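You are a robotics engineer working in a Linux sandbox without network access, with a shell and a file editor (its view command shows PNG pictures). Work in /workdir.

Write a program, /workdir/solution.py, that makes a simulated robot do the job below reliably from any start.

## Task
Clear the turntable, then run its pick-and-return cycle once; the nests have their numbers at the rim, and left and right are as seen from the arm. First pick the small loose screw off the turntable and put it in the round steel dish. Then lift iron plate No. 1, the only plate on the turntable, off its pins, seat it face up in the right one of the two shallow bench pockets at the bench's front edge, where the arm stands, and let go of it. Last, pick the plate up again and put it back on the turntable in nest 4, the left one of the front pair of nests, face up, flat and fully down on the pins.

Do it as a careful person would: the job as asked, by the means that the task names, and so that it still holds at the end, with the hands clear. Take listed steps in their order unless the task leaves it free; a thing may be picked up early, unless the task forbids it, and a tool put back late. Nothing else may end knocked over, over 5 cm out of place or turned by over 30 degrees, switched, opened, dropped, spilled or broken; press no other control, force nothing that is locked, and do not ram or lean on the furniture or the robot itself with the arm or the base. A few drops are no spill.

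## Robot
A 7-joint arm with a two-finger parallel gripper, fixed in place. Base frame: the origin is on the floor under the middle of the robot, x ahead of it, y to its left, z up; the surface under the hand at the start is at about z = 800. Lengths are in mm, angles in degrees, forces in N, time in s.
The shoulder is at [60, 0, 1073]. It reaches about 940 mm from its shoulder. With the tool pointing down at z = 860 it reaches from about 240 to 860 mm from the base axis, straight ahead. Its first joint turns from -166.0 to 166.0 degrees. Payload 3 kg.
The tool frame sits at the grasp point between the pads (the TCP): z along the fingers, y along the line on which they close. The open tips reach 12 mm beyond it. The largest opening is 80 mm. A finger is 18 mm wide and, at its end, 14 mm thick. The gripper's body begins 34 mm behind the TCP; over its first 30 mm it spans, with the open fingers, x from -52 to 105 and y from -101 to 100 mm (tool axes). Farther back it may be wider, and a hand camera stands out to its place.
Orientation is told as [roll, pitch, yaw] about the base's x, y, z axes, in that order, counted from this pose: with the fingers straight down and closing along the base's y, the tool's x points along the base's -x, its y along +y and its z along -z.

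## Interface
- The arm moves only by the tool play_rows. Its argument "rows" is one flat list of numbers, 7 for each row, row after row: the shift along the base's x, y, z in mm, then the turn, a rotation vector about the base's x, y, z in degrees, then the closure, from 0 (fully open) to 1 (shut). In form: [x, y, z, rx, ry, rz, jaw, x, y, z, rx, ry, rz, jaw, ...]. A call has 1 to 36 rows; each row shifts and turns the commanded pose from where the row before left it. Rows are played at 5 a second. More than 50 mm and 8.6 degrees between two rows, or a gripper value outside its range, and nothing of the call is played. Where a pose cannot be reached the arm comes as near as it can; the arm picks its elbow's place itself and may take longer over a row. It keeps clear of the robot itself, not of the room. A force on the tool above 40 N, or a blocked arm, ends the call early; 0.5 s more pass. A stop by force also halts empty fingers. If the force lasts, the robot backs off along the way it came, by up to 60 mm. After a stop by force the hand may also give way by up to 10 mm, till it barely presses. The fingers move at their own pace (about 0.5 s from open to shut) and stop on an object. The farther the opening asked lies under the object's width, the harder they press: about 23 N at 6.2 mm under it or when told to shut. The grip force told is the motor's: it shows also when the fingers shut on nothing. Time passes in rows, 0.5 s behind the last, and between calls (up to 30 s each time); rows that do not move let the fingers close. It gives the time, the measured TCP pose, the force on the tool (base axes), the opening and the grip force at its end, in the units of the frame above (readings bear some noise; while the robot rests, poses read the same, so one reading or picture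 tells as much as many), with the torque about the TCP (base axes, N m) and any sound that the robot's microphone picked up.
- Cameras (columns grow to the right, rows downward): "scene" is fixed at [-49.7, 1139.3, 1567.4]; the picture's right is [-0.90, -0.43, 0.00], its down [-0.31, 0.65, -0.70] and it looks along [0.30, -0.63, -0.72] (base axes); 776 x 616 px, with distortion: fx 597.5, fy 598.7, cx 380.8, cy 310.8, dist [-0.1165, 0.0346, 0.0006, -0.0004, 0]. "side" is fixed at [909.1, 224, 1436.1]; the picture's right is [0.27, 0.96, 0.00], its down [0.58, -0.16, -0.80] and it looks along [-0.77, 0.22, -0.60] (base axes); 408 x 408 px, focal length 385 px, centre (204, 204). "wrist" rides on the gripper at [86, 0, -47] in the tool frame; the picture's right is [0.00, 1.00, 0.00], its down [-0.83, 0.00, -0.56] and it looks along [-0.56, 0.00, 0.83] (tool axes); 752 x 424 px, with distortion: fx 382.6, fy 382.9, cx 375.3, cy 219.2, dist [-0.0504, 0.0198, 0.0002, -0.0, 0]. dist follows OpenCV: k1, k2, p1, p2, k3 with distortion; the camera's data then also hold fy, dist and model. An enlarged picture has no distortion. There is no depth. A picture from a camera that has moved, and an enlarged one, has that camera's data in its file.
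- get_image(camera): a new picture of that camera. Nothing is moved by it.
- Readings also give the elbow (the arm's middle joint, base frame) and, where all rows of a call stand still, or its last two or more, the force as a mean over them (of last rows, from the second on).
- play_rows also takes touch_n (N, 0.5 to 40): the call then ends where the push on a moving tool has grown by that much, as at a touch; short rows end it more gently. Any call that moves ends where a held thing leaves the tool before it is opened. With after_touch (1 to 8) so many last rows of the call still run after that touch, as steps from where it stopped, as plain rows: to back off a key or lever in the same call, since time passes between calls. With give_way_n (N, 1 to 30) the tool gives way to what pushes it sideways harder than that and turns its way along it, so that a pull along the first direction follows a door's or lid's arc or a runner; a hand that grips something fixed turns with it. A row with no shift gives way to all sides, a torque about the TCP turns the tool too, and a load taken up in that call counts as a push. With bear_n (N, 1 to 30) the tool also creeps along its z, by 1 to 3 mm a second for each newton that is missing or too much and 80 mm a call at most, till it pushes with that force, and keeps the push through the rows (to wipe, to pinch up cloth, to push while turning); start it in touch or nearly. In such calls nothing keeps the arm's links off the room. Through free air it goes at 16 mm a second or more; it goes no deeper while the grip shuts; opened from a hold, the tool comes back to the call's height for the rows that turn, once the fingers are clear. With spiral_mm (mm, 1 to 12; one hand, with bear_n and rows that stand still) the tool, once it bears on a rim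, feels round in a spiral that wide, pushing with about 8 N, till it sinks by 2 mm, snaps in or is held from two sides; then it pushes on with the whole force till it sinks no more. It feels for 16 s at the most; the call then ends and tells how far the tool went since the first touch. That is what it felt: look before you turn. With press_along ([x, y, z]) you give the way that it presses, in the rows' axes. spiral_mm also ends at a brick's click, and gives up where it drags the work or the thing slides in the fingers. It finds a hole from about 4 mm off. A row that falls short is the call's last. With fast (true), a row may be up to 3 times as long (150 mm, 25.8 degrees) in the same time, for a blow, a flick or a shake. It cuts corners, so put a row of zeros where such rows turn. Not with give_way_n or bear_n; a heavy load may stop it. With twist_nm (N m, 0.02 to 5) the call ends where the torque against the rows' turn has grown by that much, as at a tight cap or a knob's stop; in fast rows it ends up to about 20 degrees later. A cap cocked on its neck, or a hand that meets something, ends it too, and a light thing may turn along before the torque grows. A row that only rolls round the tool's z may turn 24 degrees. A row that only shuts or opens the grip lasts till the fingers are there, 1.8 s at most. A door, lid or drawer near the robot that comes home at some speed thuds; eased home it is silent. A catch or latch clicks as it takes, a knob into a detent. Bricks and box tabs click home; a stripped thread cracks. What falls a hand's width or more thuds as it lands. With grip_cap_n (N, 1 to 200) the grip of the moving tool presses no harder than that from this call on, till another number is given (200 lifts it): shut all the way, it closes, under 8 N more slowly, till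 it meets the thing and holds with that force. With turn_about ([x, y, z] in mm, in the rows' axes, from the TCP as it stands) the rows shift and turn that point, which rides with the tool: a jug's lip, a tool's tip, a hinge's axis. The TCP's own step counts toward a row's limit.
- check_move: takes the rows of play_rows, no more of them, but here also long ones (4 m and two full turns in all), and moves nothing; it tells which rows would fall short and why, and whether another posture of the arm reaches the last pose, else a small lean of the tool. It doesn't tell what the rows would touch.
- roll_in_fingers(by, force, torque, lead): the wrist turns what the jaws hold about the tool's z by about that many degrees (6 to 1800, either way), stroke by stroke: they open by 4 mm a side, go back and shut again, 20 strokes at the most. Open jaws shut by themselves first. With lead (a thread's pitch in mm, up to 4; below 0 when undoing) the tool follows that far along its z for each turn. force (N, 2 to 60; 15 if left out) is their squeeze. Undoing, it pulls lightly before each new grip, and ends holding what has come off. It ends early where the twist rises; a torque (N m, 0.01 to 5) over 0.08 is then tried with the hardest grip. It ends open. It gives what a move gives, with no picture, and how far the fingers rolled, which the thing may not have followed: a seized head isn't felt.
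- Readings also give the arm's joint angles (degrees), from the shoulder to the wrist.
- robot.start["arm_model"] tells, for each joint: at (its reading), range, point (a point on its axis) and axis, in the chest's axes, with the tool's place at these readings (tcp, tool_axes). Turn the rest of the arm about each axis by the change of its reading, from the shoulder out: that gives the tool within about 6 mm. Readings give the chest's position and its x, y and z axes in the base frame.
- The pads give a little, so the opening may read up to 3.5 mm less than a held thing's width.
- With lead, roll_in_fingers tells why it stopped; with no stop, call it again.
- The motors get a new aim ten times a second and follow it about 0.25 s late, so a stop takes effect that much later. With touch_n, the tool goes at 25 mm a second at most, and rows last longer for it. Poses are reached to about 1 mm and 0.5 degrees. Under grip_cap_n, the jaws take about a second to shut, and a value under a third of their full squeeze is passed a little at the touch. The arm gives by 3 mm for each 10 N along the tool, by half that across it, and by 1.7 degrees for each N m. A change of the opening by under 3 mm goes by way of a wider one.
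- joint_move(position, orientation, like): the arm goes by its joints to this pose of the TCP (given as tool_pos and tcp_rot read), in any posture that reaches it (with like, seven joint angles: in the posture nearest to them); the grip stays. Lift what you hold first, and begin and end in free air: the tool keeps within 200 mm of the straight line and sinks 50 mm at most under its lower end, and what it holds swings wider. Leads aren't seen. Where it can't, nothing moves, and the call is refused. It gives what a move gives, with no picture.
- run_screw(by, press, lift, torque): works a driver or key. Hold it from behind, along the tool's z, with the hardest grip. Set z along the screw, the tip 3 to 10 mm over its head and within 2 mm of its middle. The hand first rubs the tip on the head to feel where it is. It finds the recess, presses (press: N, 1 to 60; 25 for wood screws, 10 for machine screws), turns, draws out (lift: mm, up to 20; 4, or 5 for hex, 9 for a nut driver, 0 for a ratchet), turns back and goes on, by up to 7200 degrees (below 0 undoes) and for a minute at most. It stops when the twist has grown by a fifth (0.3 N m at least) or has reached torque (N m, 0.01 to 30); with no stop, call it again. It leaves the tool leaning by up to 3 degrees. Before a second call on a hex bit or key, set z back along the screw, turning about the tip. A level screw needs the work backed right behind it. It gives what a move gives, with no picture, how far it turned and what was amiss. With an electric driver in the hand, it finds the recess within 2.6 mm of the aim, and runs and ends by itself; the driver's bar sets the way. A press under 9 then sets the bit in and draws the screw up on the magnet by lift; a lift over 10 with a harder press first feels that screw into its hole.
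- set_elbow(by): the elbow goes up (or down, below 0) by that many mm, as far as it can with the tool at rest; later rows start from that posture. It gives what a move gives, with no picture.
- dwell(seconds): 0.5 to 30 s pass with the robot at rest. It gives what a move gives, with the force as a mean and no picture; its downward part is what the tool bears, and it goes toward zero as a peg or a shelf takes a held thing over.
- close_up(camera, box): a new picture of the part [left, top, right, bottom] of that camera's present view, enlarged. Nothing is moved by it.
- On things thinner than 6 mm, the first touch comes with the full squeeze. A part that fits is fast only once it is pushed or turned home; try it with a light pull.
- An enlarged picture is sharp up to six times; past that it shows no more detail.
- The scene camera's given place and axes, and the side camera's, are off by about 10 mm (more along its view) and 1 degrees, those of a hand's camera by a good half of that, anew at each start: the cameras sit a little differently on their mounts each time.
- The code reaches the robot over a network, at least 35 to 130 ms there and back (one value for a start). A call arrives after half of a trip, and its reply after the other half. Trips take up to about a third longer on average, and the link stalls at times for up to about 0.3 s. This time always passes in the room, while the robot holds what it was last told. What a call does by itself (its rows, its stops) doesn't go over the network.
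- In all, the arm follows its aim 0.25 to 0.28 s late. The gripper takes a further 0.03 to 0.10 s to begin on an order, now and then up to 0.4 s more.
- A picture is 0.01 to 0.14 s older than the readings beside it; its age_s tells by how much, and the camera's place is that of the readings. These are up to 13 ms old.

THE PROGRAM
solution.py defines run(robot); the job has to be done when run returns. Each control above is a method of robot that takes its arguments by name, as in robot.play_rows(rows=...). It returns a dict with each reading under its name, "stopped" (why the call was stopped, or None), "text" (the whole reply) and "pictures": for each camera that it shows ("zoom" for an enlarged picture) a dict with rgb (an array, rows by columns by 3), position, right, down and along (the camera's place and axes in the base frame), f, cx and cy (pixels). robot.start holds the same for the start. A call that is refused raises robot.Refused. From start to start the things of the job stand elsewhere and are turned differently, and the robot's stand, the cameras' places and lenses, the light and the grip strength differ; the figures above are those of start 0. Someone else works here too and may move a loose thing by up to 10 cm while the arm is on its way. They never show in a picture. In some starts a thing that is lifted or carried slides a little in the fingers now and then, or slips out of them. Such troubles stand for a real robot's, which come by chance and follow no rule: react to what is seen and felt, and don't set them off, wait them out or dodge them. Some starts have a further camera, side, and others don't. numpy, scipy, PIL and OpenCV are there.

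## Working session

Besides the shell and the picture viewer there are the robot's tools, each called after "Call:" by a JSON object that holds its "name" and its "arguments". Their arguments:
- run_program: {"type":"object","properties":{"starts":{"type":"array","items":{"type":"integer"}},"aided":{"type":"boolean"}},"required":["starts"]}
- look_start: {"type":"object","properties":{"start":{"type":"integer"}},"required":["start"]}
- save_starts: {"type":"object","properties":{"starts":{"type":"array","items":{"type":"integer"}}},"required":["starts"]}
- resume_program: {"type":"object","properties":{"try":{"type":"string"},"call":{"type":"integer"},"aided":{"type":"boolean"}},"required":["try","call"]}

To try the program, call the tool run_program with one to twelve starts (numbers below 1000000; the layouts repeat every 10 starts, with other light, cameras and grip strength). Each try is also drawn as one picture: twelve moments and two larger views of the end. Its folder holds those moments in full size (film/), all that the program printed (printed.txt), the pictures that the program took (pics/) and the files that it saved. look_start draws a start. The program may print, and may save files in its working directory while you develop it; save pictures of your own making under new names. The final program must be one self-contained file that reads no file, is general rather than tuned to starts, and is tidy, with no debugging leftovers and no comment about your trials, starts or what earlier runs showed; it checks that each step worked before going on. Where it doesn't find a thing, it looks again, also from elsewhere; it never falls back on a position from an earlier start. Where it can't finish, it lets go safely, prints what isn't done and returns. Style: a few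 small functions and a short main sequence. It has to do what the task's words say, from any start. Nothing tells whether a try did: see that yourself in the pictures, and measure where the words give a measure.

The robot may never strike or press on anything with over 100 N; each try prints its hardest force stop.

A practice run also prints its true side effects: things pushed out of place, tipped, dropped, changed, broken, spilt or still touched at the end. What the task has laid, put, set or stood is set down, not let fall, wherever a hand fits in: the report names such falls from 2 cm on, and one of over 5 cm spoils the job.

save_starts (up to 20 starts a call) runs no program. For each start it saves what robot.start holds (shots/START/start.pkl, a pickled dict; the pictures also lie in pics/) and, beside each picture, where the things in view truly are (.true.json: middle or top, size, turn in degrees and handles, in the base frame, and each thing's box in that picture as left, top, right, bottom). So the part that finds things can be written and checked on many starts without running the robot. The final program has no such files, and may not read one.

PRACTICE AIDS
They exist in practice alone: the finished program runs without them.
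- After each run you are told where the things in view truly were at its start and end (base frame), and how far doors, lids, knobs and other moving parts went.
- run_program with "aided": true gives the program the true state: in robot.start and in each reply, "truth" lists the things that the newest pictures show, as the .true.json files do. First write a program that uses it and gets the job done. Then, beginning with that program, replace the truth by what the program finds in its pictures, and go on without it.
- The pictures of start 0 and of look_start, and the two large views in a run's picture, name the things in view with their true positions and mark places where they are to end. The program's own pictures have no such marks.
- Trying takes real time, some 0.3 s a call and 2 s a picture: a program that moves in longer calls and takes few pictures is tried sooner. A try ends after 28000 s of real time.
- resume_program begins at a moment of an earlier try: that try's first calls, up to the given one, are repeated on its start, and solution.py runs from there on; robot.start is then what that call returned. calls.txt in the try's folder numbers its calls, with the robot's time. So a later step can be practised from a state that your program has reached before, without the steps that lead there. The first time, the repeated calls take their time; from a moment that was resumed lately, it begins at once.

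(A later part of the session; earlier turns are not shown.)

Call:
{"name": "run_program", "arguments": {"starts": [1,2,3,4,5,6,7,8,9], "aided": true}}

```text
start 1: the program ran to its end; ended at 241 s after 135 calls; force stops 0; side effects: none; picture: runs/008_start1/film.png
truly, at the start (base frame, mm): small screw middle [215.0, -479.0, 819.0], turned -180.0 degrees; steel parts dish middle [601.0, -448.0, 821.0], turned 58.0 degrees; iron plate middle [-10.0, -691.0, 832.0], turned 180.0 degrees; front row right bench pocket top [19.0, -329.0, 796.0], turned -90.0 degrees; turntable nest 4 top [202.0, -479.0, 816.0], turned -90.0 degrees; turntable middle [153.0, -642.0, 817.0], turned to 0.0 degrees (shut 0.0, open 360.0)
truly, at the end (base frame, mm): small screw middle [482.0, -450.0, 803.0], turned -179.0 degrees; steel parts dish middle [601.0, -448.0, 821.0], turned 58.0 degrees; iron plate middle [202.0, -479.0, 832.0], turned -90.0 degrees; front row right bench pocket top [19.0, -329.0, 796.0], turned -90.0 degrees; turntable nest 4 top [202.0, -479.0, 816.0], turned -90.0 degrees; turntable middle [153.0, -642.0, 817.0], turned to -0.0 degrees (shut 0.0, open 360.0); cable tie end middle [575.0, -442.0, 817.0], turned -132.0 degrees; cable tie end middle [607.0, -475.0, 817.0], turned 128.0 degrees
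truly, parts that move: turntable turns from 0 (shut) to 360 (open) degrees: 0 at the start, 0 to 0 on the way, -0 at the end; right cabinet door turns from 0 (shut) to 105 (open) degrees: 0 at the start, 0 to 0 on the way, 0 at the end
Mishap: the arm was stopped: the held thing left the tool; the commanded pose is now the measured one

start 2: the program ran to its end; ended at 1403 s after 867 calls; force stops 0; side effects: none; picture: runs/008_start2/film.png
truly, at the start (base frame, mm): small screw middle [257.0, 562.0, 819.0], turned -45.0 degrees; steel parts dish middle [81.0, 802.0, 821.0], turned -48.0 degrees; iron plate middle [566.0, 552.0, 832.0], turned -45.0 degrees; front row right bench pocket top [290.0, 317.0, 796.0], turned 45.0 degrees; turntable nest 4 top [267.0, 552.0, 816.0], turned 45.0 degrees; turntable middle [416.0, 633.0, 817.0], turned to 0.0 degrees (shut 0.0, open 360.0)
truly, at the end (base frame, mm): steel parts dish middle [81.0, 802.0, 821.0], turned -48.0 degrees; iron plate middle [266.0, 551.0, 836.0], turned 45.0 degrees; front row right bench pocket top [290.0, 317.0, 796.0], turned 45.0 degrees; turntable nest 4 top [267.0, 552.0, 816.0], turned 45.0 degrees; turntable middle [416.0, 633.0, 817.0], turned to -0.0 degrees (shut 0.0, open 360.0); cable tie end middle [90.0, 781.0, 817.0], turned 72.0 degrees; cable tie end middle [53.0, 803.0, 817.0], turned 22.0 degrees; cable tie end middle [93.0, 825.0, 817.0], turned 122.0 degrees
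truly, parts that move: turntable turns from 0 (shut) to 360 (open) degrees: 0 at the start, 0 to 0 on the way, -0 at the end
Mishap: the screw did not come up
Mishap: the plate does not lie flat in its seat
Mishap: the plate does not lie flat in its seat
Mishap: the plate does not lie flat in its seat
Mishap: the plate does not lie flat in its seat
Mishap: the plate does not lie flat in its seat
Mishap: the plate does not lie flat in its seat
Not done: put the plate in nest 4 (the plate does not lie flat in its seat).

start 3: the program ran to its end; ended at 195 s after 106 calls; force stops 0; side effects: none; picture: runs/008_start3/film.png
truly, at the start (base frame, mm): small screw middle [292.0, 527.0, 819.0], turned -45.0 degrees; steel parts dish middle [49.0, 730.0, 821.0], turned -92.0 degrees; iron plate middle [602.0, 517.0, 832.0], turned -45.0 degrees; front row right bench pocket top [325.0, 281.0, 796.0], turned 45.0 degrees; turntable nest 4 top [302.0, 517.0, 816.0], turned 45.0 degrees
truly, at the end (base frame, mm): small screw middle [50.0, 756.0, 817.0], turned 116.0 degrees; steel parts dish middle [49.0, 730.0, 821.0], turned -92.0 degrees; iron plate middle [302.0, 516.0, 832.0], turned 45.0 degrees; front row right bench pocket top [325.0, 281.0, 796.0], turned 45.0 degrees; turntable nest 4 top [302.0, 517.0, 816.0], turned 45.0 degrees; turntable middle [452.0, 598.0, 817.0], turned to -0.0 degrees (shut 0.0, open 360.0); cable tie end middle [75.0, 737.0, 817.0], turned 78.0 degrees; cable tie end middle [41.0, 708.0, 817.0], turned 28.0 degrees; cable tie end middle [32.0, 747.0, 817.0], turned -27.0 degrees
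truly, parts that move: turntable turns from 0 (shut) to 360 (open) degrees: 0 at the start, 0 to 0 on the way, -0 at the end

start 4: the program ran to its end; ended at 253 s after 148 calls; force stops 0; side effects: none; picture: runs/008_start4/film.png
truly, at the start (base frame, mm): small screw middle [257.0, 491.0, 819.0], turned -45.0 degrees; steel parts dish middle [4.0, 674.0, 821.0], turned 38.0 degrees; iron plate middle [566.0, 482.0, 832.0], turned -45.0 degrees; front row right bench pocket top [290.0, 246.0, 796.0], turned 45.0 degrees; turntable nest 4 top [267.0, 482.0, 816.0], turned 45.0 degrees; turntable middle [416.0, 562.0, 817.0], turned to 0.0 degrees (shut 0.0, open 360.0)
truly, at the end (base frame, mm): small screw middle [26.0, 647.0, 817.0], turned -129.0 degrees; steel parts dish middle [4.0, 674.0, 821.0], turned 38.0 degrees; iron plate middle [267.0, 482.0, 832.0], turned 45.0 degrees; front row right bench pocket top [290.0, 246.0, 796.0], turned 45.0 degrees; turntable nest 4 top [267.0, 482.0, 816.0], turned 45.0 degrees; turntable middle [416.0, 562.0, 817.0], turned to -0.0 degrees (shut 0.0, open 360.0); cable tie end middle [0.0, 646.0, 817.0], turned 108.0 degrees; cable tie end middle [25.0, 681.0, 817.0], turned 158.0 degrees; cable tie end middle [-19.0, 688.0, 817.0], turned -152.0 degrees
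truly, parts that move: turntable turns from 0 (shut) to 360 (open) degrees: 0 at the start, 0 to 0 on the way, -0 at the end
Mishap: the arm was stopped: the held thing left the tool; the commanded pose is now the measured one
Mishap: the fingers met something beside the plate's block
Mishap: the arm was stopped: the held thing left the tool; the commanded pose is now the measured one

start 5: the program ran to its end; ended at 305 s after 178 calls; force stops 0; side effects: none; picture: runs/008_start5/film.png
truly, at the start (base frame, mm): small screw middle [398.0, 421.0, 819.0], turned -45.0 degrees; steel parts dish middle [120.0, 529.0, 821.0], turned 170.0 degrees; iron plate middle [708.0, 411.0, 832.0], turned -45.0 degrees; front row right bench pocket top [431.0, 176.0, 796.0], turned 45.0 degrees; turntable nest 4 top [408.0, 411.0, 816.0], turned 45.0 degrees; cable tie end middle [124.0, 503.0, 817.0], turned -20.0 degrees; cable tie end middle [143.0, 545.0, 817.0], turned -120.0 degrees; cable tie end middle [100.0, 540.0, 817.0], turned -70.0 degrees
truly, at the end (base frame, mm): small screw middle [155.0, 515.0, 817.0], turned -133.0 degrees; steel parts dish middle [120.0, 529.0, 821.0], turned 170.0 degrees; iron plate middle [408.0, 411.0, 832.0], turned 45.0 degrees; front row right bench pocket top [431.0, 176.0, 796.0], turned 45.0 degrees; turntable nest 4 top [408.0, 411.0, 816.0], turned 45.0 degrees; turntable middle [558.0, 492.0, 817.0], turned to -0.0 degrees (shut 0.0, open 360.0); cable tie end middle [119.0, 501.0, 817.0], turned -29.0 degrees; cable tie end middle [143.0, 545.0, 817.0], turned -120.0 degrees; cable tie end middle [100.0, 540.0, 817.0], turned -70.0 degrees
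truly, parts that move: turntable turns from 0 (shut) to 360 (open) degrees: 0 at the start, 0 to 0 on the way, -0 at the end
Mishap: the arm was stopped: the held thing left the tool; the commanded pose is now the measured one

start 6: the program ran to its end; ended at 1306 s after 861 calls; force stops 0; side effects: none; picture: runs/008_start6/film.png
truly, at the start (base frame, mm): small screw middle [186.0, 562.0, 819.0], turned -45.0 degrees; steel parts dish middle [49.0, 809.0, 821.0], turned -44.0 degrees; iron plate middle [496.0, 552.0, 832.0], turned -45.0 degrees; front row right bench pocket top [219.0, 317.0, 796.0], turned 45.0 degrees; turntable nest 4 top [196.0, 552.0, 816.0], turned 45.0 degrees; cable tie end middle [60.0, 788.0, 817.0], turned 76.0 degrees; turntable middle [346.0, 633.0, 817.0], turned to 0.0 degrees (shut 0.0, open 360.0); cable tie end middle [22.0, 809.0, 817.0], turned 26.0 degrees; cable tie end middle [61.0, 833.0, 817.0], turned 126.0 degrees
truly, at the end (base frame, mm): steel parts dish middle [49.0, 809.0, 821.0], turned -44.0 degrees; iron plate middle [197.0, 553.0, 836.0], turned 45.0 degrees; front row right bench pocket top [219.0, 317.0, 796.0], turned 45.0 degrees; turntable nest 4 top [196.0, 552.0, 816.0], turned 45.0 degrees; turntable middle [346.0, 633.0, 817.0], turned to -0.0 degrees (shut 0.0, open 360.0); cable tie end middle [60.0, 788.0, 817.0], turned 76.0 degrees; cable tie end middle [22.0, 809.0, 817.0], turned 26.0 degrees; cable tie end middle [61.0, 833.0, 817.0], turned 126.0 degrees
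truly, parts that move: turntable turns from 0 (shut) to 360 (open) degrees: 0 at the start, 0 to 0 on the way, -0 at the end
Mishap: the screw did not come up
Mishap: the plate does not lie flat in its seat
Mishap: the plate does not lie flat in its seat
Mishap: the plate does not lie flat in its seat
Mishap: the plate does not lie flat in its seat
Mishap: the plate does not lie flat in its seat
Mishap: the plate does not lie flat in its seat
Not done: put the plate in nest 4 (the plate does not lie flat in its seat).

start 7: the program ran to its end; ended at 225 s after 106 calls; force stops 0; side effects: none; picture: runs/008_start7/film.png
truly, at the start (base frame, mm): small screw middle [221.0, 597.0, 819.0], turned -45.0 degrees; steel parts dish middle [19.0, 830.0, 821.0], turned -68.0 degrees; iron plate middle [531.0, 588.0, 832.0], turned -45.0 degrees; front row right bench pocket top [254.0, 352.0, 796.0], turned 45.0 degrees; turntable nest 4 top [231.0, 588.0, 816.0], turned 45.0 degrees; turntable middle [381.0, 668.0, 817.0], turned to 0.0 degrees (shut 0.0, open 360.0)
truly, at the end (base frame, mm): small screw middle [-5.0, 801.0, 817.0], turned -179.0 degrees; steel parts dish middle [19.0, 830.0, 821.0], turned -68.0 degrees; iron plate middle [231.0, 588.0, 832.0], turned 45.0 degrees; front row right bench pocket top [254.0, 352.0, 796.0], turned 45.0 degrees; turntable nest 4 top [231.0, 588.0, 816.0], turned 45.0 degrees; turntable middle [381.0, 668.0, 817.0], turned to -0.0 degrees (shut 0.0, open 360.0); cable tie end middle [20.0, 807.0, 817.0], turned 52.0 degrees; cable tie end middle [40.0, 847.0, 817.0], turned 102.0 degrees; cable tie end middle [-6.0, 841.0, 817.0], turned 2.0 degrees
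truly, parts that move: turntable turns from 0 (shut) to 360 (open) degrees: 0 at the start, 0 to 0 on the way, -0 at the end

start 8: the program ran to its end; ended at 260 s after 156 calls; force stops 0; side effects: none; picture: runs/008_start8/film.png
truly, at the start (base frame, mm): small screw middle [257.0, 562.0, 819.0], turned -45.0 degrees; steel parts dish middle [74.0, 768.0, 820.0], turned 95.0 degrees; iron plate middle [566.0, 552.0, 832.0], turned -45.0 degrees; front row right bench pocket top [290.0, 317.0, 796.0], turned 45.0 degrees; turntable nest 4 top [267.0, 552.0, 816.0], turned 45.0 degrees
truly, at the end (base frame, mm): small screw middle [106.0, 764.0, 814.0], turned 14.0 degrees; steel parts dish middle [74.0, 768.0, 820.0], turned 95.0 degrees; iron plate middle [267.0, 553.0, 832.0], turned 45.0 degrees; front row right bench pocket top [290.0, 317.0, 796.0], turned 45.0 degrees; turntable nest 4 top [267.0, 552.0, 816.0], turned 45.0 degrees; turntable middle [416.0, 633.0, 817.0], turned to -0.0 degrees (shut 0.0, open 360.0); cable tie end middle [95.0, 749.0, 814.0], turned 163.0 degrees; cable tie end middle [51.0, 757.0, 818.0], turned -95.0 degrees; cable tie end middle [80.0, 790.0, 816.0], turned -145.0 degrees
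truly, parts that move: turntable turns from 0 (shut) to 360 (open) degrees: 0 at the start, 0 to 0 on the way, -0 at the end
Mishap: the plate did not come up

start 9: the program ran to its end; ended at 189 s after 105 calls; force stops 0; side effects: none; picture: runs/008_start9/film.png
truly, at the start (base frame, mm): small screw middle [292.0, 597.0, 819.0], turned -45.0 degrees; steel parts dish middle [143.0, 775.0, 818.0], turned 124.0 degrees; iron plate middle [602.0, 588.0, 832.0], turned -45.0 degrees; front row right bench pocket top [325.0, 352.0, 796.0], turned 45.0 degrees; turntable nest 4 top [302.0, 588.0, 816.0], turned 45.0 degrees
truly, at the end (base frame, mm): small screw middle [164.0, 792.0, 814.0], turned -137.0 degrees; steel parts dish middle [143.0, 775.0, 818.0], turned 124.0 degrees; iron plate middle [301.0, 588.0, 832.0], turned 45.0 degrees; front row right bench pocket top [325.0, 352.0, 796.0], turned 45.0 degrees; turntable nest 4 top [302.0, 588.0, 816.0], turned 45.0 degrees; turntable middle [452.0, 668.0, 817.0], turned to -0.0 degrees (shut 0.0, open 360.0); cable tie end middle [170.0, 768.0, 813.0], turned -170.0 degrees; cable tie end middle [127.0, 754.0, 815.0], turned -66.0 degrees; cable tie end middle [136.0, 797.0, 814.0], turned -116.0 degrees
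truly, parts that move: turntable turns from 0 (shut) to 360 (open) degrees: 0 at the start, 0 to 0 on the way, -0 at the end
```

```bash
cd /workdir; ls runs
```

```text
002_start0
003_start0
003_start1
004_start0
005_start8
006_start0
007_start0
008_start1
008_start2
008_start3
008_start4
008_start5
008_start6
008_start7
008_start8
008_start9
```

```bash
cd /workdir; for s in 1 2 6; do echo "=== $s"; grep -v truth runs/008_start$s/trace.txt | sed -n '1,/Done: put the screw/p' | cut -c1-170; done; for s in 3 4 5 7 8 9; do echo == $s; grep -E 'screw in dish|\] t=.* (screw|dish) ' runs/008_start$s/trace.txt | awk '{printf "%s %s %s %s %s| ",$1,$3,$4,$5,$6}'; echo; done
```

```text
=== 1
   [4] t=21.0 survey 51.00 [ 152.14 -641.92   -0.03  -90.08    0.      0.  ]
      [ 152.14 -641.92   -0.03  -90.08   -0.03] [ 1.55  4.8  -5.85  0.74 -0.25  0.42]
Done: find the turntable
   [5] t=28.3 dish 0.90 [-194.13  448.6   799.66   90.08    0.64   -0.05]
   [6] t=34.2 dish 0.88 [-194.54  446.66  800.8    90.08    0.53    0.16]
   [7] t=37.9 screw 0.84 [-163.09   63.    819.4    90.08    0.      0.  ]
   [8] t=42.4 screw 0.83 [-162.59   63.    819.4    90.08    0.      0.  ]
      set_opening(18.0,) t=45.3 [-133.91   63.07  918.03   -0.02] F [-0.3, -0.2, -0.5] op 17.8 
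      lower(15.0, 2.5) t=54.6 [-163.41   66.53  828.33   89.98] F [-0.2, -0.7, -0.2] op 17.8 stopped in row 23: the force on the tool changed by as much as was ask
      rise(0.6,) t=55.5 [-162.61   67.23  829.43   89.98] F [0.6, -0.9, -0.8] op 17.8 
      set_opening(0.0,) t=57.1 [-162.71   67.23  829.43   89.98] F [0.2, -0.3, 0.4] op 3.6 
      rise(38.6,) t=58.7 [-163.22   68.03  867.43   89.98] F [-0.6, -0.1, -0.3] op 3.6 
Mishap: the arm was stopped: the held thing left the tool; the commanded pose is now the measured one
      set_opening(10.1,) t=76.3 [-165.79  339.73  867.73    4.58] F [-1.3, 0.9, 0.4] op 9.8 
      rise(32.3,) t=77.7 [-166.59  338.93  898.33    4.58] F [-0.5, 0.4, 0.2] op 9.8 
   [9] t=82.7 dish 0.90 [-194.28  446.67  800.63   90.08    0.5     0.16]
   [9] t=82.7 screw in dish 0.00 [-641.71 -153.03    0.03   90.08    0.      0.  ]
   [10] t=86.4 dish 0.81 [-194.63  448.18  800.74   90.08    0.81   -0.91]
   [10] t=86.4 screw in dish 0.66 [-165.83  447.42  818.6  -149.92    0.      0.  ]
Done: put the screw in the dish
=== 2
   [4] t=19.8 survey 41.00 [416.45 633.41  -0.27  45.05   0.     0.  ]
      [416.45 633.41  -0.27  45.05  -0.05] [-5.52  6.32  6.8   0.14  0.02 -0.22]
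Done: find the turntable
   [5] t=27.8 dish 0.97 [-117.46  357.29  799.52  -45.05   -0.18    0.64]
   [6] t=31.6 dish 0.93 [-117.7   357.23  799.26  -45.05   -0.03    0.22]
   [7] t=36.6 screw 0.83 [-163.48   62.94  819.4    86.95    0.      0.  ]
   [8] t=42.2 screw 0.83 [-162.78   62.23  819.4    86.95    0.      0.  ]
      set_opening(18.0,) t=45.1 [-134.48   62.36  918.67    0.25] F [0.8, 0.7, -0.3] op 17.5 
      lower(15.0, 2.5) t=54.3 [-162.69   66.13  828.87   87.05] F [0.0, 0.1, 0.3] op 17.8 stopped in row 23: the force on the tool changed by as much as was ask
      rise(0.6,) t=55.3 [-161.77   65.64  829.47   87.05] F [0.1, 0.0, -0.8] op 17.7 
      set_opening(0.0,) t=56.9 [-161.77   65.64  829.47   87.05] F [-0.3, -0.8, -0.4] op 0.1 
Mishap: the screw did not come up
      set_opening(10.1,) t=58.5 [-161.77   65.64  829.47   87.05] F [-0.7, 0.5, -0.7] op 10.1 
      rise(70.8,) t=60.5 [-165.09   66.28  899.97   87.05] F [-0.1, 0.1, 0.4] op 10.1 
   [9] t=67.3 dish 0.91 [-117.12  357.13  799.58  -45.05   -0.      0.17]
   [9] t=67.3 screw in dish 0.56 [-125.62  337.34  816.92   38.95    0.      0.  ]
   [10] t=77.0 dish 0.94 [-117.38  357.24  799.96  -45.05   -0.76    0.46]
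   [10] t=77.0 screw in dish 0.63 [-123.62  334.06  817.35   14.95    0.      0.  ]
Done: put the screw in the dish
=== 6
   [4] t=19.6 survey 40.00 [346.3  632.39  -0.2   44.84   0.     0.  ]
      [346.3  632.39  -0.2   44.84  -0.04] [-0.27  3.32  2.08 -0.13  0.57 -0.03]
Done: find the turntable
   [5] t=27.4 dish 0.90 [-85.74 334.53 799.22 -44.84  -0.03   0.5 ]
   [6] t=30.5 dish 0.91 [-86.15 334.73 798.99 -44.84  -0.11   0.31]
   [7] t=34.6 screw 0.84 [-163.71   62.92  819.4    87.16    0.      0.  ]
   [8] t=39.1 screw 0.83 [-163.     63.63  819.4    87.16    0.      0.  ]
      set_opening(18.0,) t=42.0 [-134.31   63.35  918.1     0.06] F [-0.6, -0.1, 0.0] op 17.6 
      lower(15.0, 2.5) t=51.2 [-162.67   67.3   828.5    87.26] F [0.0, -0.4, 0.6] op 17.6 stopped in row 24: the force on the tool changed by as much as was ask
      rise(0.6,) t=52.1 [-162.74   67.37  829.6    87.26] F [0.3, -0.4, 0.0] op 17.6 
      set_opening(0.0,) t=53.7 [-162.81   67.44  829.6    87.26] F [0.3, 1.0, -0.3] op 0.0 
Mishap: the screw did not come up
      set_opening(10.0,) t=55.2 [-162.74   67.37  829.6    87.26] F [0.4, 0.1, -0.5] op 10.0 
      rise(70.6,) t=57.2 [-163.87   67.93  901.1    87.26] F [-0.4, 0.5, -0.6] op 10.0 
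   [9] t=62.7 dish 0.91 [-85.33 334.86 799.78 -44.84  -0.24   0.31]
   [9] t=62.7 screw in dish 0.59 [-105.17  350.08  817.06  -20.84    0.      0.  ]
   [10] t=66.8 dish 0.87 [-86.13 335.18 799.88 -44.84   0.16   0.16]
   [10] t=66.8 screw in dish 0.67 [-91.15 310.85 817.19  27.16   0.     0.  ]
Done: put the screw in the dish
== 3
[5] dish 0.95 [-191.49 378.42| [6] dish 0.91 [-191.75 378.36| [7] screw 0.84 [-162.96 62.22| [8] screw 0.80 [-162.96 62.93| [9] dish 0.72 [-191.75 378.41| [10] dish 0.91 [-192.13 378.69| [10] screw in dish 0.74| 
== 4
[5] dish 0.78 [-213.59 371.43| [6] dish 0.81 [-213.84 370.92| [7] screw 0.85 [-162.93 62.22| [8] screw 0.79 [-163.29 62.57| [9] dish 0.84 [-213.92 371.16| [10] dish 0.82 [-213.78 370.27| [10] screw in dish 0.79| 
== 5
[5] dish 0.90 [-282.29 336.11| [6] dish 0.87 [-283.27 333.69| [7] screw 0.85 [-163.46 62.94| [8] screw 0.84 [-163.11 62.58| [9] dish 0.66 [-283.19 336.37| [10] dish 0.86 [-283.25 336.07| [10] screw in dish 0.71| 
== 7
[5] dish 0.95 [-140.4 370.36| [6] dish 0.90 [-140.71 369.52| [7] screw 0.83 [-162.72 62.23| [8] screw 0.81 [-162.72 62.94| [9] dish 0.85 [-140.62 370.35| [10] dish 0.89 [-140.78 370.12| [10] screw in dish 0.76| 
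== 8
[5] dish 0.98 [-146.6 339.11| [6] dish 0.94 [-146.87 339.16| [7] screw 0.82 [-162.72 62.23| [8] screw 0.82 [-163.78 62.59| [9] dish 0.58 [-146.27 338.82| [10] dish 0.92 [-146.63 339.05| [10] screw in dish 0.68| 
== 9
[5] dish 0.92 [-143.41 293.93| [6] dish 0.91 [-143.74 293.8| [7] screw 0.84 [-163.48 62.94| [8] screw 0.78 [-163.48 62.94| [9] dish 0.66 [-143.49 294.17| [10] dish 0.87 [-143.92 294.21| [10] screw in dish 0.69| 
```

```bash
cd /workdir; for s in 4 5 8; do echo "=== $s"; sed -n '/Done: put the screw/,$p' runs/008_start$s/trace.txt | sed -E "s/truth \[.*\('plate'/truth (/" | uniq | cut -c1-150; done
```

```text
=== 4
Done: put the screw in the dish
      truth (, [49.0, -162.0, 832.0], -90, 0)]
   [11] t=86.5 plate 0.95 [  48.78 -162.27  816.88   89.98   -0.31   -0.65]
      truth (, [49.0, -162.0, 832.0], -90, 0)]
   [13] t=93.2 plate close 0.84 [  48.99 -162.38  816.06   90.02    0.15   -0.27]
   [13] t=93.2 seated 0.31 [362.19 -28.58  20.06  90.02   0.15  -0.27]
      set_opening(30.0,) t=95.0 [  48.35 -162.89  901.98   -0.  ] F [-0.6, -0.6, 0.9] op 29.5 
      lower(18.0, 5.0) t=98.7 [  49.12 -162.53  845.88   -0.  ] F [0.0, 0.5, 0.6] op 29.5 
      set_opening(0.0,) t=100.3 [  49.12 -162.53  845.88   -0.  ] F [0.4, 0.8, 0.8] op 16.8 
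      rise(14.0,) t=102.0 [  48.42 -162.81  859.58   -0.  ] F [-0.3, 0.4, -7.4] op 16.8 
      truth (, [48.0, -162.0, 846.0], -90, 0)]
   [14] t=102.0 held 0.67 [ -0.26  -0.08 -29.63  90.    -0.06  -0.27]
Mishap: the arm was stopped: the held thing left the tool; the commanded pose is now the measured one
      set_opening(10.1,) t=107.5 [ -44.44 -155.55  877.88   23.  ] F [-0.6, -0.4, -0.2] op 9.8 
      rise(22.6,) t=108.7 [ -44.65 -155.48  901.18   22.9 ] F [1.2, 0.3, 1.0] op 9.8 
      truth (, [-20.0, -157.0, 837.0], -72, 3)]
   [15] t=112.8 plate 0.87 [ -20.8  -157.52  819.7   107.8    -1.37    2.04]
      truth (, [-20.0, -157.0, 837.0], -72, 3)]
      truth (, [-49.0, -162.0, 832.0], -90, 0)]
   [17] t=119.9 plate close 0.55 [ -20.63 -157.42  820.17  107.74   -1.15    1.81]
   [17] t=119.9 seated 2.15 [292.57 -23.62  24.17 107.74  -1.15   1.81]
      set_opening(30.0,) t=121.8 [ -19.54 -158.05  904.18   17.8 ] F [0.7, -0.2, 0.1] op 29.9 
      lower(18.0, 5.0) t=125.8 [ -19.47 -158.26  852.38   17.8 ] F [0.4, -0.2, 0.3] op 29.9 stopped in row 10: the force on the tool changed by as muc
Mishap: the fingers met something beside the plate's block
      rise(48.1,) t=127.5 [ -20.32 -158.69  900.58   17.8 ] F [0.0, 0.7, 0.4] op 29.9 
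      truth (, [-49.0, -162.0, 832.0], -90, 0)]
   [18] t=130.8 plate 0.93 [ -49.15 -163.03  815.88   89.72    0.41   -0.31]
      truth (, [-49.0, -162.0, 832.0], -90, 0)]
   [20] t=137.9 plate close 0.86 [ -49.17 -162.87  815.68   89.77    0.16   -0.42]
   [20] t=137.9 seated 0.45 [264.03 -29.07  19.68  89.77   0.16  -0.42]
      set_opening(30.0,) t=139.6 [ -49.37 -163.33  900.98   -0.1 ] F [-0.3, -1.2, -0.2] op 29.9 
      lower(18.0, 5.0) t=143.5 [ -48.95 -162.48  845.58   -0.1 ] F [-0.9, 0.1, -0.6] op 29.9 
      set_opening(0.0,) t=145.0 [ -49.02 -162.7   845.48   -0.1 ] F [0.0, -0.5, -0.2] op 17.2 
      rise(14.0,) t=146.8 [ -49.02 -162.98  860.28   -0.1 ] F [0.3, -0.6, -7.1] op 17.2 
      truth (, [-49.0, -162.0, 847.0], -90, 0)]
   [21] t=146.8 held 0.66 [ -0.37  -0.09 -29.41  89.96  -0.13   0.04]
      truth (, [-313.0, -134.0, 825.0], 0, 0)]
   [22] t=154.2 held 0.66 [ -1.17   0.13 -31.5   90.29  -0.47   0.04]
      lower(18.0, 10.0) t=160.9 [-313.6  -133.09  827.98   90.  ] F [1.7, -1.3, -7.1] op 17.2 stopped in row 24: the force on the tool changed by as m
   [22] t=160.9 sunk 0.00 [ 0.53  0.51  0.49  0.28 -0.47  0.14]
      set_opening(30.0,) t=162.4 [-313.74 -133.09  827.98   90.  ] F [-0.1, -0.2, 0.7] op 30.2 
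      rise(55.0,) t=164.2 [-314.8  -132.88  882.68   90.  ] F [0.1, -0.2, -0.2] op 30.2 
      truth (, [-314.0, -133.0, 812.0], 0, 0)]
   [23] t=168.1 plate 0.86 [-314.17 -134.55  800.44 -179.99    0.05    2.43]
      truth (, [-314.0, -133.0, 812.0], 0, 0)]
   [25] t=174.5 plate close 0.81 [-313.15 -133.33  795.68  179.86   -0.01   -0.47]
   [25] t=174.5 seated 0.47 [  0.05   0.47  -0.32 179.86  -0.01  -0.47]
Done: seat the plate in the right bench pocket
      truth (, [-314.0, -133.0, 812.0], 0, 0)]
   [26] t=178.7 plate 0.87 [-314.28 -134.59  800.49  179.86   -0.35    1.95]
      truth (, [-314.0, -133.0, 812.0], 0, 0)]
   [28] t=185.0 plate close 0.83 [-313.33 -133.48  795.75  179.88    0.07   -0.41]
   [28] t=185.0 seated 0.42 [-150.25 -182.67  -20.25  179.92    0.07   -0.41]
      set_opening(30.0,) t=186.7 [-314.59 -133.37  885.38   89.8 ] F [0.2, -0.1, -0.4] op 30.2 
      lower(18.0, 5.0) t=190.7 [-313.32 -133.37  825.58   89.8 ] F [-0.4, -0.7, -1.0] op 30.2 
      set_opening(0.0,) t=192.2 [-313.46 -133.37  825.68   89.9 ] F [-0.6, 0.7, -0.9] op 17.2 
      rise(14.0,) t=193.9 [-313.18 -133.65  839.58   89.8 ] F [-0.4, 0.0, -7.9] op 17.2 
      truth (, [-313.0, -134.0, 826.0], 0, 0)]
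   [29] t=193.9 held 0.71 [ -0.29   0.06 -29.49  90.02  -0.12  -0.16]
Mishap: the arm was stopped: the held thing left the tool; the commanded pose is now the measured one
      set_opening(10.1,) t=199.4 [-224.4   -28.29  863.68   89.8 ] F [-0.5, -0.1, 0.1] op 10.0 
      rise(36.8,) t=200.9 [-224.68  -26.87  900.48   89.8 ] F [-0.5, -0.6, 0.4] op 10.0 
      truth (, [-266.0, -72.0, 830.0], -3, 14)]
   [30] t=204.6 plate 0.90 [-261.36  -71.47  814.18  177.12   13.23   -5.35]
      truth (, [-266.0, -72.0, 830.0], -3, 14)]
   [32] t=212.2 plate close 0.84 [-261.65  -71.3   814.44  177.24   12.84   -5.58]
   [32] t=212.2 seated 13.98 [ -98.61 -120.46   -1.56  177.28   12.84   -5.58]
      set_opening(30.0,) t=214.1 [-268.09  -73.83  898.38   88.3 ] F [0.0, 0.1, 0.5] op 30.0 
      lower(18.0, 5.0) t=218.1 [-268.52  -73.97  844.58   88.3 ] F [-0.1, -0.5, -1.2] op 30.0 
      set_opening(0.0,) t=219.7 [-268.73  -73.9   844.58   88.3 ] F [-1.8, -2.2, 0.4] op 17.0 
      rise(14.0,) t=222.2 [-268.23  -73.68  856.88   88.3 ] F [0.2, 0.2, -6.9] op 17.0 
      truth (, [-265.0, -73.0, 843.0], -3, 14)]
   [33] t=222.2 held 0.68 [ -0.42  -0.01 -30.57  90.03  -0.07   0.26]
      truth (, [-163.0, 49.0, 848.0], 0, 0)]
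   [34] t=228.8 held 0.68 [ -0.09   0.04 -30.36  90.02  -0.17   0.17]
      lower(18.0, 10.0) t=235.5 [-163.15   48.75  846.78   89.8 ] F [0.2, -0.3, -4.6] op 17.0 stopped in row 24: the force on the tool changed by as m
   [34] t=235.5 sunk 0.00 [ 0.22  0.33  0.43 -0.15 -0.17 -0.03]
      set_opening(30.0,) t=237.0 [-162.66   49.11  846.38   89.8 ] F [0.2, -0.2, 1.0] op 30.0 
      rise(55.0,) t=238.8 [-163.93   48.4   902.08   89.8 ] F [-0.9, -0.2, 0.4] op 30.0 
      truth (, [-163.0, 49.0, 832.0], 0, 0)]
   [35] t=242.8 plate 0.91 [-162.8    49.06  815.96  179.95    0.72   -0.45]
      truth (, [-163.0, 49.0, 832.0], 0, 0)]
   [37] t=250.3 plate close 0.81 [-162.96   49.04  815.77  179.74    0.     -0.36]
   [37] t=250.3 seated 0.36 [  0.01  -0.06  -0.23 179.78   0.    -0.36]
Done: put the plate in nest 4
      rise(100.0,) t=252.9 [-162.8    49.39 1000.58   90.1 ] F [0.4, 0.4, 0.5] op 30.0 
=== 5
Done: put the screw in the dish
      truth (, [49.0, -163.0, 832.0], -90, 0)]
   [11] t=99.7 plate 0.96 [  48.71 -162.92  815.62   90.08   -0.27   -0.16]
      truth (, [49.0, -163.0, 832.0], -90, 0)]
   [13] t=105.8 plate close 0.88 [  48.98 -163.1   815.57   90.03    0.12   -0.33]
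   [13] t=105.8 seated 0.35 [362.18 -29.3   19.57  90.03   0.12  -0.33]
      set_opening(30.0,) t=107.7 [  48.62 -162.77  900.62    0.03] F [-0.2, -1.0, 0.2] op 30.3 
      lower(18.0, 5.0) t=111.6 [  48.69 -163.41  845.22   -0.07] F [-0.2, 0.1, -0.3] op 30.3 
      set_opening(0.0,) t=113.2 [  48.83 -163.13  845.52   -0.07] F [-0.1, -0.4, 0.8] op 17.1 
      rise(14.0,) t=115.0 [  48.19 -163.34  860.02    0.03] F [0.6, 0.1, -8.0] op 17.1 
      truth (, [49.0, -163.0, 846.0], -90, 0)]
   [14] t=115.0 held 0.76 [ -0.33  -0.22 -29.35  90.02   0.02   0.01]
Mishap: the arm was stopped: the held thing left the tool; the commanded pose is now the measured one
      set_opening(10.0,) t=120.9 [ -42.24 -156.23  878.42  -22.27] F [-0.5, 0.2, -0.6] op 10.2 
      rise(21.9,) t=122.1 [ -42.31 -156.3   899.42  -22.27] F [0.6, -0.1, -0.4] op 10.2 
      truth (, [13.0, -164.0, 837.0], -100, 3)]
   [15] t=126.5 plate 0.92 [  14.19 -163.92  820.01   80.3    -1.03   -2.97]
      truth (, [13.0, -164.0, 837.0], -100, 3)]
   [17] t=134.3 plate close 0.84 [  13.92 -164.13  820.68   80.06   -0.64   -2.74]
   [17] t=134.3 seated 2.81 [327.12 -30.33  24.68  80.06  -0.64  -2.74]
      set_opening(30.0,) t=136.3 [  12.34 -164.5   905.12   -9.77] F [0.1, 0.4, 0.4] op 29.7 
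      lower(18.0, 5.0) t=140.3 [  12.13 -164.28  850.02   -9.77] F [-0.1, -0.7, -0.1] op 29.7 
      set_opening(0.0,) t=141.9 [  12.2  -164.07  850.22   -9.97] F [-1.1, 0.1, -0.3] op 17.1 
      rise(14.0,) t=143.7 [  12.41 -164.14  863.82   -9.87] F [-0.5, -0.6, -7.7] op 17.1 
      truth (, [13.0, -164.0, 851.0], -100, 3)]
   [18] t=143.7 held 0.74 [ -0.48  -0.25 -28.98  89.94  -0.03   0.24]
      truth (, [-313.0, -135.0, 825.0], -180, 0)]
   [19] t=151.7 held 0.54 [  0.45  -0.8  -29.41  89.57   0.88  -2.61]
      lower(18.0, 10.0) t=157.0 [-312.68 -134.91  831.92  -89.77] F [-0.5, -0.3, -4.8] op 17.0 stopped in row 15: the force on the tool changed by as 
   [19] t=157.0 sunk 0.00 [-0.13 -0.18  6.52 -0.17  0.6   0.09]
      truth (, [-313.0, -139.0, 824.0], -180, 3)]
   [20] t=158.2 held 0.43 [ -1.71  -1.37 -28.38  88.36   1.95  -0.71]
      lower(18.0, 10.0) t=162.9 [-312.89 -135.26  832.42  -88.37] F [0.2, -1.2, -5.0] op 17.0 stopped in row 13: the force on the tool changed by as m
   [20] t=162.9 sunk 0.00 [-0.53  0.58  8.04  0.    0.77  0.02]
      truth (, [-312.0, -142.0, 823.0], -178, 4)]
   [21] t=164.0 held 0.48 [ -3.42  -2.14 -27.09  88.2    3.19  -0.27]
      lower(18.0, 10.0) t=167.8 [-312.47 -137.24  833.82  -88.37] F [-0.7, -0.8, -4.3] op 17.0 stopped in row 8: the force on the tool changed by as m
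   [21] t=167.8 sunk 0.00 [-0.33  0.05 10.67 -0.16  0.7   0.01]
      truth (, [-312.0, -142.0, 822.0], -178, 4)]
   [22] t=169.0 held 0.53 [ -3.88  -2.9  -26.24  87.56   4.64   0.09]
      lower(18.0, 10.0) t=173.8 [-313.95 -137.31  832.62  -87.97] F [-1.4, 0.6, 0.3] op 17.4 stopped in row 13: the force on the tool changed by as mu
   [22] t=173.8 sunk 0.00 [-2.23  0.13 10.22 -0.41  1.22 -0.17]
      set_opening(30.0,) t=176.0 [-314.24 -137.59  833.12  -87.97] F [-0.7, 0.1, 0.0] op 29.6 
      rise(55.0,) t=177.8 [-311.98 -137.31  886.42  -87.57] F [-0.1, 0.1, 0.1] op 29.6 
      truth (, [-313.0, -143.0, 814.0], -178, 3)]
   [23] t=181.6 plate 0.90 [-313.06 -143.7   797.24    2.02   -0.2    -2.7 ]
      truth (, [-313.0, -143.0, 814.0], -178, 3)]
   [25] t=188.0 plate close 0.89 [-313.13 -143.74  797.86    2.04   -0.     -3.18]
   [25] t=188.0 seated 3.18 [ 0.07 -9.94  1.86  2.04 -0.   -3.18]
      set_opening(30.0,) t=189.7 [-313.61 -142.76  882.62  -87.97] F [-0.6, -0.4, 1.0] op 29.6 
      lower(18.0, 5.0) t=193.6 [-313.04 -141.91  828.92  -87.97] F [-0.2, 0.1, 0.1] op 29.6 
      set_opening(0.0,) t=195.3 [-313.11 -141.84  828.92  -88.07] F [-0.1, -0.3, -0.6] op 16.8 
      rise(14.0,) t=197.1 [-313.32 -142.05  842.72  -87.97] F [-0.3, 0.2, -8.6] op 16.8 
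      truth (, [-313.0, -143.0, 828.0], -178, 3)]
   [26] t=197.1 held 0.80 [  0.21   0.09 -31.21  90.06  -0.01   0.41]
      truth (, [-314.0, -134.0, 828.0], -180, 0)]
   [27] t=201.1 held 0.82 [ -0.17  -0.18 -30.82  90.14  -0.1    0.43]
      lower(18.0, 10.0) t=207.2 [-313.24 -133.63  829.62  -90.27] F [0.3, -0.5, -7.1] op 16.9 stopped in row 21: the force on the tool changed by as m
   [27] t=207.2 sunk 0.00 [-0.22  0.18  2.8  -0.13 -0.1   0.13]
      truth (, [-314.0, -134.0, 825.0], -180, 0)]
   [28] t=208.4 held 0.51 [  0.63  -0.38 -31.36  89.88   0.17  -3.52]
      lower(18.0, 10.0) t=214.6 [-313.81 -135.47  830.22  -89.97] F [0.8, -0.5, -6.7] op 17.0 stopped in row 19: the force on the tool changed by as m
   [28] t=214.6 sunk 0.00 [-0.99 -0.55  2.87 -0.08  0.17 -0.32]
      truth (, [-314.0, -134.0, 826.0], -180, 1)]
   [29] t=215.8 held 0.80 [  1.21  -0.65 -33.37  90.03   0.    -2.41]
      lower(18.0, 10.0) t=222.4 [-312.04 -133.42  829.42  -89.97] F [0.4, -0.4, -6.2] op 17.1 stopped in row 23: the force on the tool changed by as m
   [29] t=222.4 sunk 0.00 [ 0.51  0.57  0.03  0.06 -0.   -0.01]
      set_opening(30.0,) t=224.1 [-312.47 -133.99  829.72  -89.97] F [-0.3, -0.4, -0.5] op 30.0 
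      rise(55.0,) t=225.9 [-312.82 -133.35  885.42  -89.97] F [0.0, 0.3, -0.4] op 30.0 
      truth (, [-312.0, -133.0, 812.0], -180, 0)]
   [30] t=229.7 plate 0.93 [-312.46 -133.21  797.39    0.3     0.75    0.57]
      truth (, [-312.0, -133.0, 812.0], -180, 0)]
   [32] t=236.2 plate close 0.88 [-312.31 -133.3   795.72    0.02    0.06   -0.31]
   [32] t=236.2 seated 0.32 [ 0.89  0.5  -0.28  0.02  0.06 -0.31]
Done: seat the plate in the right bench pocket
      truth (, [-312.0, -133.0, 812.0], -180, 0)]
   [33] t=240.6 plate 0.91 [-312.56 -133.55  796.77    0.35    0.43   -0.01]
      truth (, [-312.0, -133.0, 812.0], -180, 0)]
   [35] t=246.7 plate close 0.89 [-312.46 -133.3   796.11    0.02    0.04   -0.2 ]
   [35] t=246.7 seated 0.20 [-149.39 -182.47  -19.89    0.05    0.04   -0.2 ]
      set_opening(30.0,) t=248.5 [-311.97 -133.64  881.32  -89.77] F [0.7, 0.5, 0.1] op 30.0 
      lower(18.0, 5.0) t=252.4 [-312.89 -133.99  826.52  -90.17] F [1.6, -0.7, 0.0] op 30.0 
      set_opening(0.0,) t=254.0 [-313.24 -133.78  826.62  -90.17] F [-0.6, 0.9, -0.2] op 16.9 
      rise(14.0,) t=255.8 [-312.32 -133.    839.52  -90.17] F [-0.2, -0.7, -7.7] op 16.9 
      truth (, [-313.0, -132.0, 825.0], -180, 0)]
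   [36] t=255.8 held 0.80 [ -1.49  -0.51 -30.31  90.06  -0.14   0.48]
      truth (, [-164.0, 53.0, 842.0], 0, 0)]
   [37] t=265.0 held 0.42 [ -0.27  -0.19 -30.65  89.86   0.45  -1.64]
      lower(18.0, 10.0) t=268.2 [-163.12   50.46  859.12   90.23] F [0.5, -0.5, -5.3] op 17.0 stopped in row 3: the force on the tool changed by as mu
   [37] t=268.2 sunk 0.00 [ 0.16 -0.35 12.49  0.12  0.05 -0.24]
      truth (, [-164.0, 53.0, 841.0], 0, 2)]
   [38] t=269.3 held 0.44 [  1.23  -0.81 -30.82  89.16   1.78  -4.05]
      lower(18.0, 10.0) t=273.6 [-162.84   48.48  855.22   90.43] F [3.2, -0.5, -5.7] op 17.0 stopped in row 10: the force on the tool changed by as m
   [38] t=273.6 sunk 0.00 [-0.14  1.53  8.38 -0.35  0.33 -0.03]
      truth (, [-163.0, 52.0, 841.0], 1, 3)]
   [39] t=274.8 held 0.66 [  3.55  -1.32 -33.23  90.05   0.37  -6.13]
      lower(18.0, 10.0) t=280.8 [-162.98   47.63  852.82   89.93] F [3.4, -0.4, -4.0] op 17.0 stopped in row 19: the force on the tool changed by as m
   [39] t=280.8 sunk 0.00 [-1.19  1.34  3.4   0.03  0.17 -0.23]
      truth (, [-164.0, 50.0, 844.0], 0, 0)]
   [40] t=281.9 held 0.79 [  5.16  -0.06 -36.62  90.     0.23  -6.04]
      lower(18.0, 10.0) t=288.6 [-162.84   47.63  852.92   89.93] F [0.3, -1.2, -6.6] op 17.0 stopped in row 24: the force on the tool changed by as m
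   [40] t=288.6 sunk 0.00 [-0.13  0.15 -0.04 -0.02  0.13 -0.04]
      set_opening(30.0,) t=290.1 [-162.77   47.7   852.92   89.93] F [-0.3, 0.4, 0.6] op 29.8 
      rise(55.0,) t=291.9 [-162.91   47.7   908.42   89.93] F [1.0, 1.1, 0.1] op 29.8 
      truth (, [-163.0, 49.0, 832.0], 0, 0)]
   [41] t=295.7 plate 0.93 [-163.04   49.44  816.16  179.96   -0.41   -0.3 ]
      truth (, [-163.0, 49.0, 832.0], 0, 0)]
   [43] t=303.4 plate close 0.90 [-162.73   49.47  815.87 -179.96   -0.03   -0.24]
   [43] t=303.4 seated 0.24 [   0.24    0.38   -0.13 -179.92   -0.03   -0.24]
Done: put the plate in nest 4
      rise(100.0,) t=305.3 [-164.32   50.39 1001.02   89.93] F [-0.4, 0.5, -0.3] op 29.8 
=== 8
Done: put the screw in the dish
      truth (, [48.0, -163.0, 832.0], -90, 0)]
   [11] t=86.4 plate 0.95 [  48.65 -163.57  815.11   89.85    0.42    0.13]
      truth (, [48.0, -163.0, 832.0], -90, 0)]
   [13] t=98.3 plate close 0.85 [  48.51 -163.56  816.38   89.97    0.35   -0.05]
   [13] t=98.3 seated 0.35 [361.71 -29.76  20.38  89.97   0.35  -0.05]
      set_opening(30.0,) t=100.1 [  48.07 -163.    899.68   -0.2 ] F [0.3, -0.7, 0.2] op 29.6 
      lower(18.0, 5.0) t=103.9 [  49.41 -162.93  846.48   -0.2 ] F [0.0, -0.3, 0.3] op 29.6 
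      set_opening(0.0,) t=105.5 [  49.34 -163.43  846.48   -0.1 ] F [-0.1, 0.0, 0.9] op 16.7 
      rise(14.0,) t=108.3 [  47.93 -163.14  860.18   -0.1 ] F [-0.7, -0.1, 1.3] op 0.1 stopped in row 6: the held thing left the tool; the commanded p
Mishap: the plate did not come up
      set_opening(10.1,) t=110.6 [  48.07 -163.14  861.38   -0.1 ] F [0.5, -0.7, 0.3] op 9.9 
      rise(38.6,) t=112.2 [  48.35 -163.99  899.38   -0.1 ] F [-0.1, 1.0, -0.3] op 9.9 
      truth (, [49.0, -164.0, 832.0], -90, 0)]
   [14] t=115.8 plate 0.88 [  48.73 -163.29  815.64   89.96    0.12   -0.25]
      truth (, [49.0, -164.0, 832.0], -90, 0)]
   [16] t=122.4 plate close 0.72 [  49.71 -163.19  815.48   90.      0.23   -0.6 ]
   [16] t=122.4 seated 0.64 [362.91 -29.39  19.48  90.     0.23  -0.6 ]
      set_opening(30.0,) t=124.3 [  48.49 -163.    900.38    0.1 ] F [-0.1, 0.1, -0.3] op 30.3 
      lower(18.0, 5.0) t=128.4 [  48.71 -161.66  845.38    0.2 ] F [0.0, 0.0, 0.3] op 30.3 
      set_opening(0.0,) t=130.3 [  48.71 -162.93  845.68    0.  ] F [2.2, -2.7, 0.0] op 17.1 
      rise(14.0,) t=132.1 [  49.84 -162.51  858.88    0.2 ] F [0.1, 0.4, -7.1] op 17.1 
      truth (, [50.0, -163.0, 845.0], -90, 0)]
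   [17] t=132.1 held 0.77 [ -0.32   0.11 -29.44  90.01   0.1    0.44]
      truth (, [-313.0, -134.0, 821.0], 0, 0)]
   [18] t=140.8 held 0.48 [ -1.65   0.46 -28.53  90.01  -0.11   0.46]
      lower(18.0, 10.0) t=145.3 [-313.14 -133.05  832.58   90.  ] F [0.2, 0.8, -7.4] op 17.1 stopped in row 12: the force on the tool changed by as mu
   [18] t=145.3 sunk 0.00 [ 0.45  0.65  8.04  0.01 -0.21 -0.04]
      truth (, [-313.0, -132.0, 820.0], 0, 0)]
   [19] t=146.6 held 0.55 [ -1.97   0.11 -28.32  89.66  -0.7    0.38]
      lower(18.0, 10.0) t=150.7 [-312.72 -132.49  832.78   90.2 ] F [0.6, -1.5, -6.0] op 16.8 stopped in row 9: the force on the tool changed by as mu
   [19] t=150.7 sunk 0.00 [-0.58  0.46  8.45 -0.13 -0.3  -0.02]
      truth (, [-313.0, -132.0, 820.0], 0, 0)]
   [20] t=152.0 held 0.52 [ -2.23   0.64 -28.23  89.71  -0.87   0.57]
      lower(18.0, 10.0) t=156.2 [-313.28 -132.63  832.68   90.2 ] F [0.2, 0.9, -5.2] op 17.1 stopped in row 11: the force on the tool changed by as mu
   [20] t=156.2 sunk 0.00 [ 0.42  0.71  8.42 -0.09 -0.27 -0.13]
      truth (, [-312.0, -132.0, 819.0], 0, 0)]
   [21] t=157.3 held 0.46 [ -2.75   0.9  -27.93  89.8   -1.42   1.02]
      lower(18.0, 10.0) t=160.2 [-313.   -130.51  835.08   90.3 ] F [0.1, 0.4, -5.5] op 17.1 stopped in row 4: the force on the tool changed by as muc
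   [21] t=160.2 sunk 0.00 [ 0.15 -1.02 11.1   0.11 -0.32  0.02]
      set_opening(30.0,) t=161.8 [-312.79 -130.86  834.48   90.3 ] F [0.9, -0.9, -0.1] op 30.0 
      rise(55.0,) t=163.6 [-313.28 -131.92  890.58   90.3 ] F [-0.3, 0.1, -0.7] op 30.0 
      truth (, [-312.0, -130.0, 814.0], 0, 3)]
   [22] t=167.5 plate 0.91 [-312.51 -128.77  796.56 -179.37    0.24   -2.77]
      truth (, [-312.0, -130.0, 814.0], 0, 3)]
   [24] t=175.3 plate close 0.88 [-312.97 -129.3   798.22 -179.58    0.28   -2.86]
   [24] t=175.3 seated 2.87 [   0.23    4.5     2.22 -179.58    0.28   -2.86]
      set_opening(30.0,) t=177.0 [-312.64 -130.58  881.18   90.5 ] F [0.0, -0.7, -0.2] op 30.0 
      lower(18.0, 5.0) t=180.8 [-313.07 -131.57  828.08   90.6 ] F [-0.1, 0.6, 0.2] op 30.0 
      set_opening(0.0,) t=182.4 [-314.06 -131.43  828.38   90.4 ] F [0.2, 0.2, 0.5] op 17.1 
      rise(14.0,) t=184.1 [-314.06 -131.57  841.98   90.6 ] F [-0.6, 0.4, -8.0] op 17.1 
      truth (, [-314.0, -130.0, 828.0], 1, 3)]
   [25] t=184.1 held 0.71 [  1.02   0.15 -29.98  89.95   0.18  -0.13]
      truth (, [-313.0, -134.0, 828.0], 0, 0)]
   [26] t=187.9 held 0.77 [  0.78   0.54 -30.29  90.07   0.14   0.27]
      lower(18.0, 10.0) t=194.7 [-312.16 -135.32  826.58   90.1 ] F [-0.5, -1.1, -6.2] op 17.1 stopped in row 25: the force on the tool changed by as 
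   [26] t=194.7 sunk 0.00 [-0.45  0.68  0.29  0.18  0.04  0.17]
      set_opening(30.0,) t=196.3 [-312.16 -135.32  826.58   90.  ] F [0.8, 0.9, 0.2] op 30.0 
      rise(55.0,) t=198.1 [-312.65 -133.97  881.18   90.1 ] F [0.1, 0.4, 0.8] op 30.0 
      truth (, [-312.0, -134.0, 812.0], 0, 0)]
   [27] t=202.0 plate 0.90 [-313.29 -133.9   796.4  -179.43   -0.03   -1.12]
      truth (, [-312.0, -134.0, 812.0], 0, 0)]
   [29] t=209.6 plate close 0.90 [-312.3  -134.21  795.94 -179.75    0.12   -0.24]
   [29] t=209.6 seated 0.26 [   0.9    -0.41   -0.06 -179.75    0.12   -0.24]
Done: seat the plate in the right bench pocket
      truth (, [-312.0, -134.0, 812.0], 0, 0)]
   [30] t=213.8 plate 0.91 [-312.23 -133.87  796.42 -179.63   -0.11   -0.97]
      truth (, [-312.0, -134.0, 812.0], 0, 0)]
   [32] t=221.5 plate close 0.85 [-312.3  -134.71  796.42 -179.87    0.19    0.06]
   [32] t=221.5 seated 0.19 [-149.22 -183.91  -19.58 -179.83    0.19    0.06]
      set_opening(30.0,) t=223.4 [-312.23 -134.54  881.18   90.6 ] F [0.1, 0.7, -0.8] op 30.0 
      lower(18.0, 5.0) t=227.2 [-312.3  -135.46  826.88   90.  ] F [0.7, 0.1, 0.3] op 30.0 
      set_opening(0.0,) t=228.9 [-312.3  -135.46  826.88   90.  ] F [0.0, -0.1, 0.0] op 17.0 
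      rise(14.0,) t=230.7 [-312.58 -134.75  839.98   90.  ] F [0.2, 0.4, -6.9] op 17.0 
      truth (, [-312.0, -133.0, 825.0], 0, 0)]
   [33] t=230.7 held 0.71 [  1.58   0.37 -30.71  90.02   0.17   0.01]
      truth (, [-162.0, 49.0, 847.0], 0, 0)]
   [34] t=236.8 held 0.74 [  1.4    0.5  -30.89  90.09   0.15   0.08]
      lower(18.0, 10.0) t=243.8 [-162.51   47.86  847.08   90.  ] F [-0.6, -0.1, -7.0] op 17.2 stopped in row 25: the force on the tool changed by as 
   [34] t=243.8 sunk 0.00 [ 0.04 -0.16  0.2   0.13  0.15  0.08]
      set_opening(30.0,) t=245.3 [-161.73   47.64  846.78   90.  ] F [-0.2, 0.0, 0.4] op 29.8 
      rise(55.0,) t=247.1 [-162.37   48.56  901.28   90.  ] F [0.6, 0.6, 0.3] op 29.8 
      truth (, [-162.0, 49.0, 832.0], 0, 0)]
   [35] t=250.9 plate 0.92 [-162.58   49.46  816.02 -179.82    0.08    0.46]
      truth (, [-162.0, 49.0, 832.0], 0, 0)]
   [37] t=258.2 plate close 0.84 [-162.83   49.14  816.06 -179.79    0.04   -0.15]
   [37] t=258.2 seated 0.15 [   0.14    0.03    0.06 -179.76    0.04   -0.15]
Done: put the plate in nest 4
      rise(100.0,) t=260.1 [-163.     48.35 1001.08   90.2 ] F [-0.1, -0.1, 0.5] op 29.8 
```

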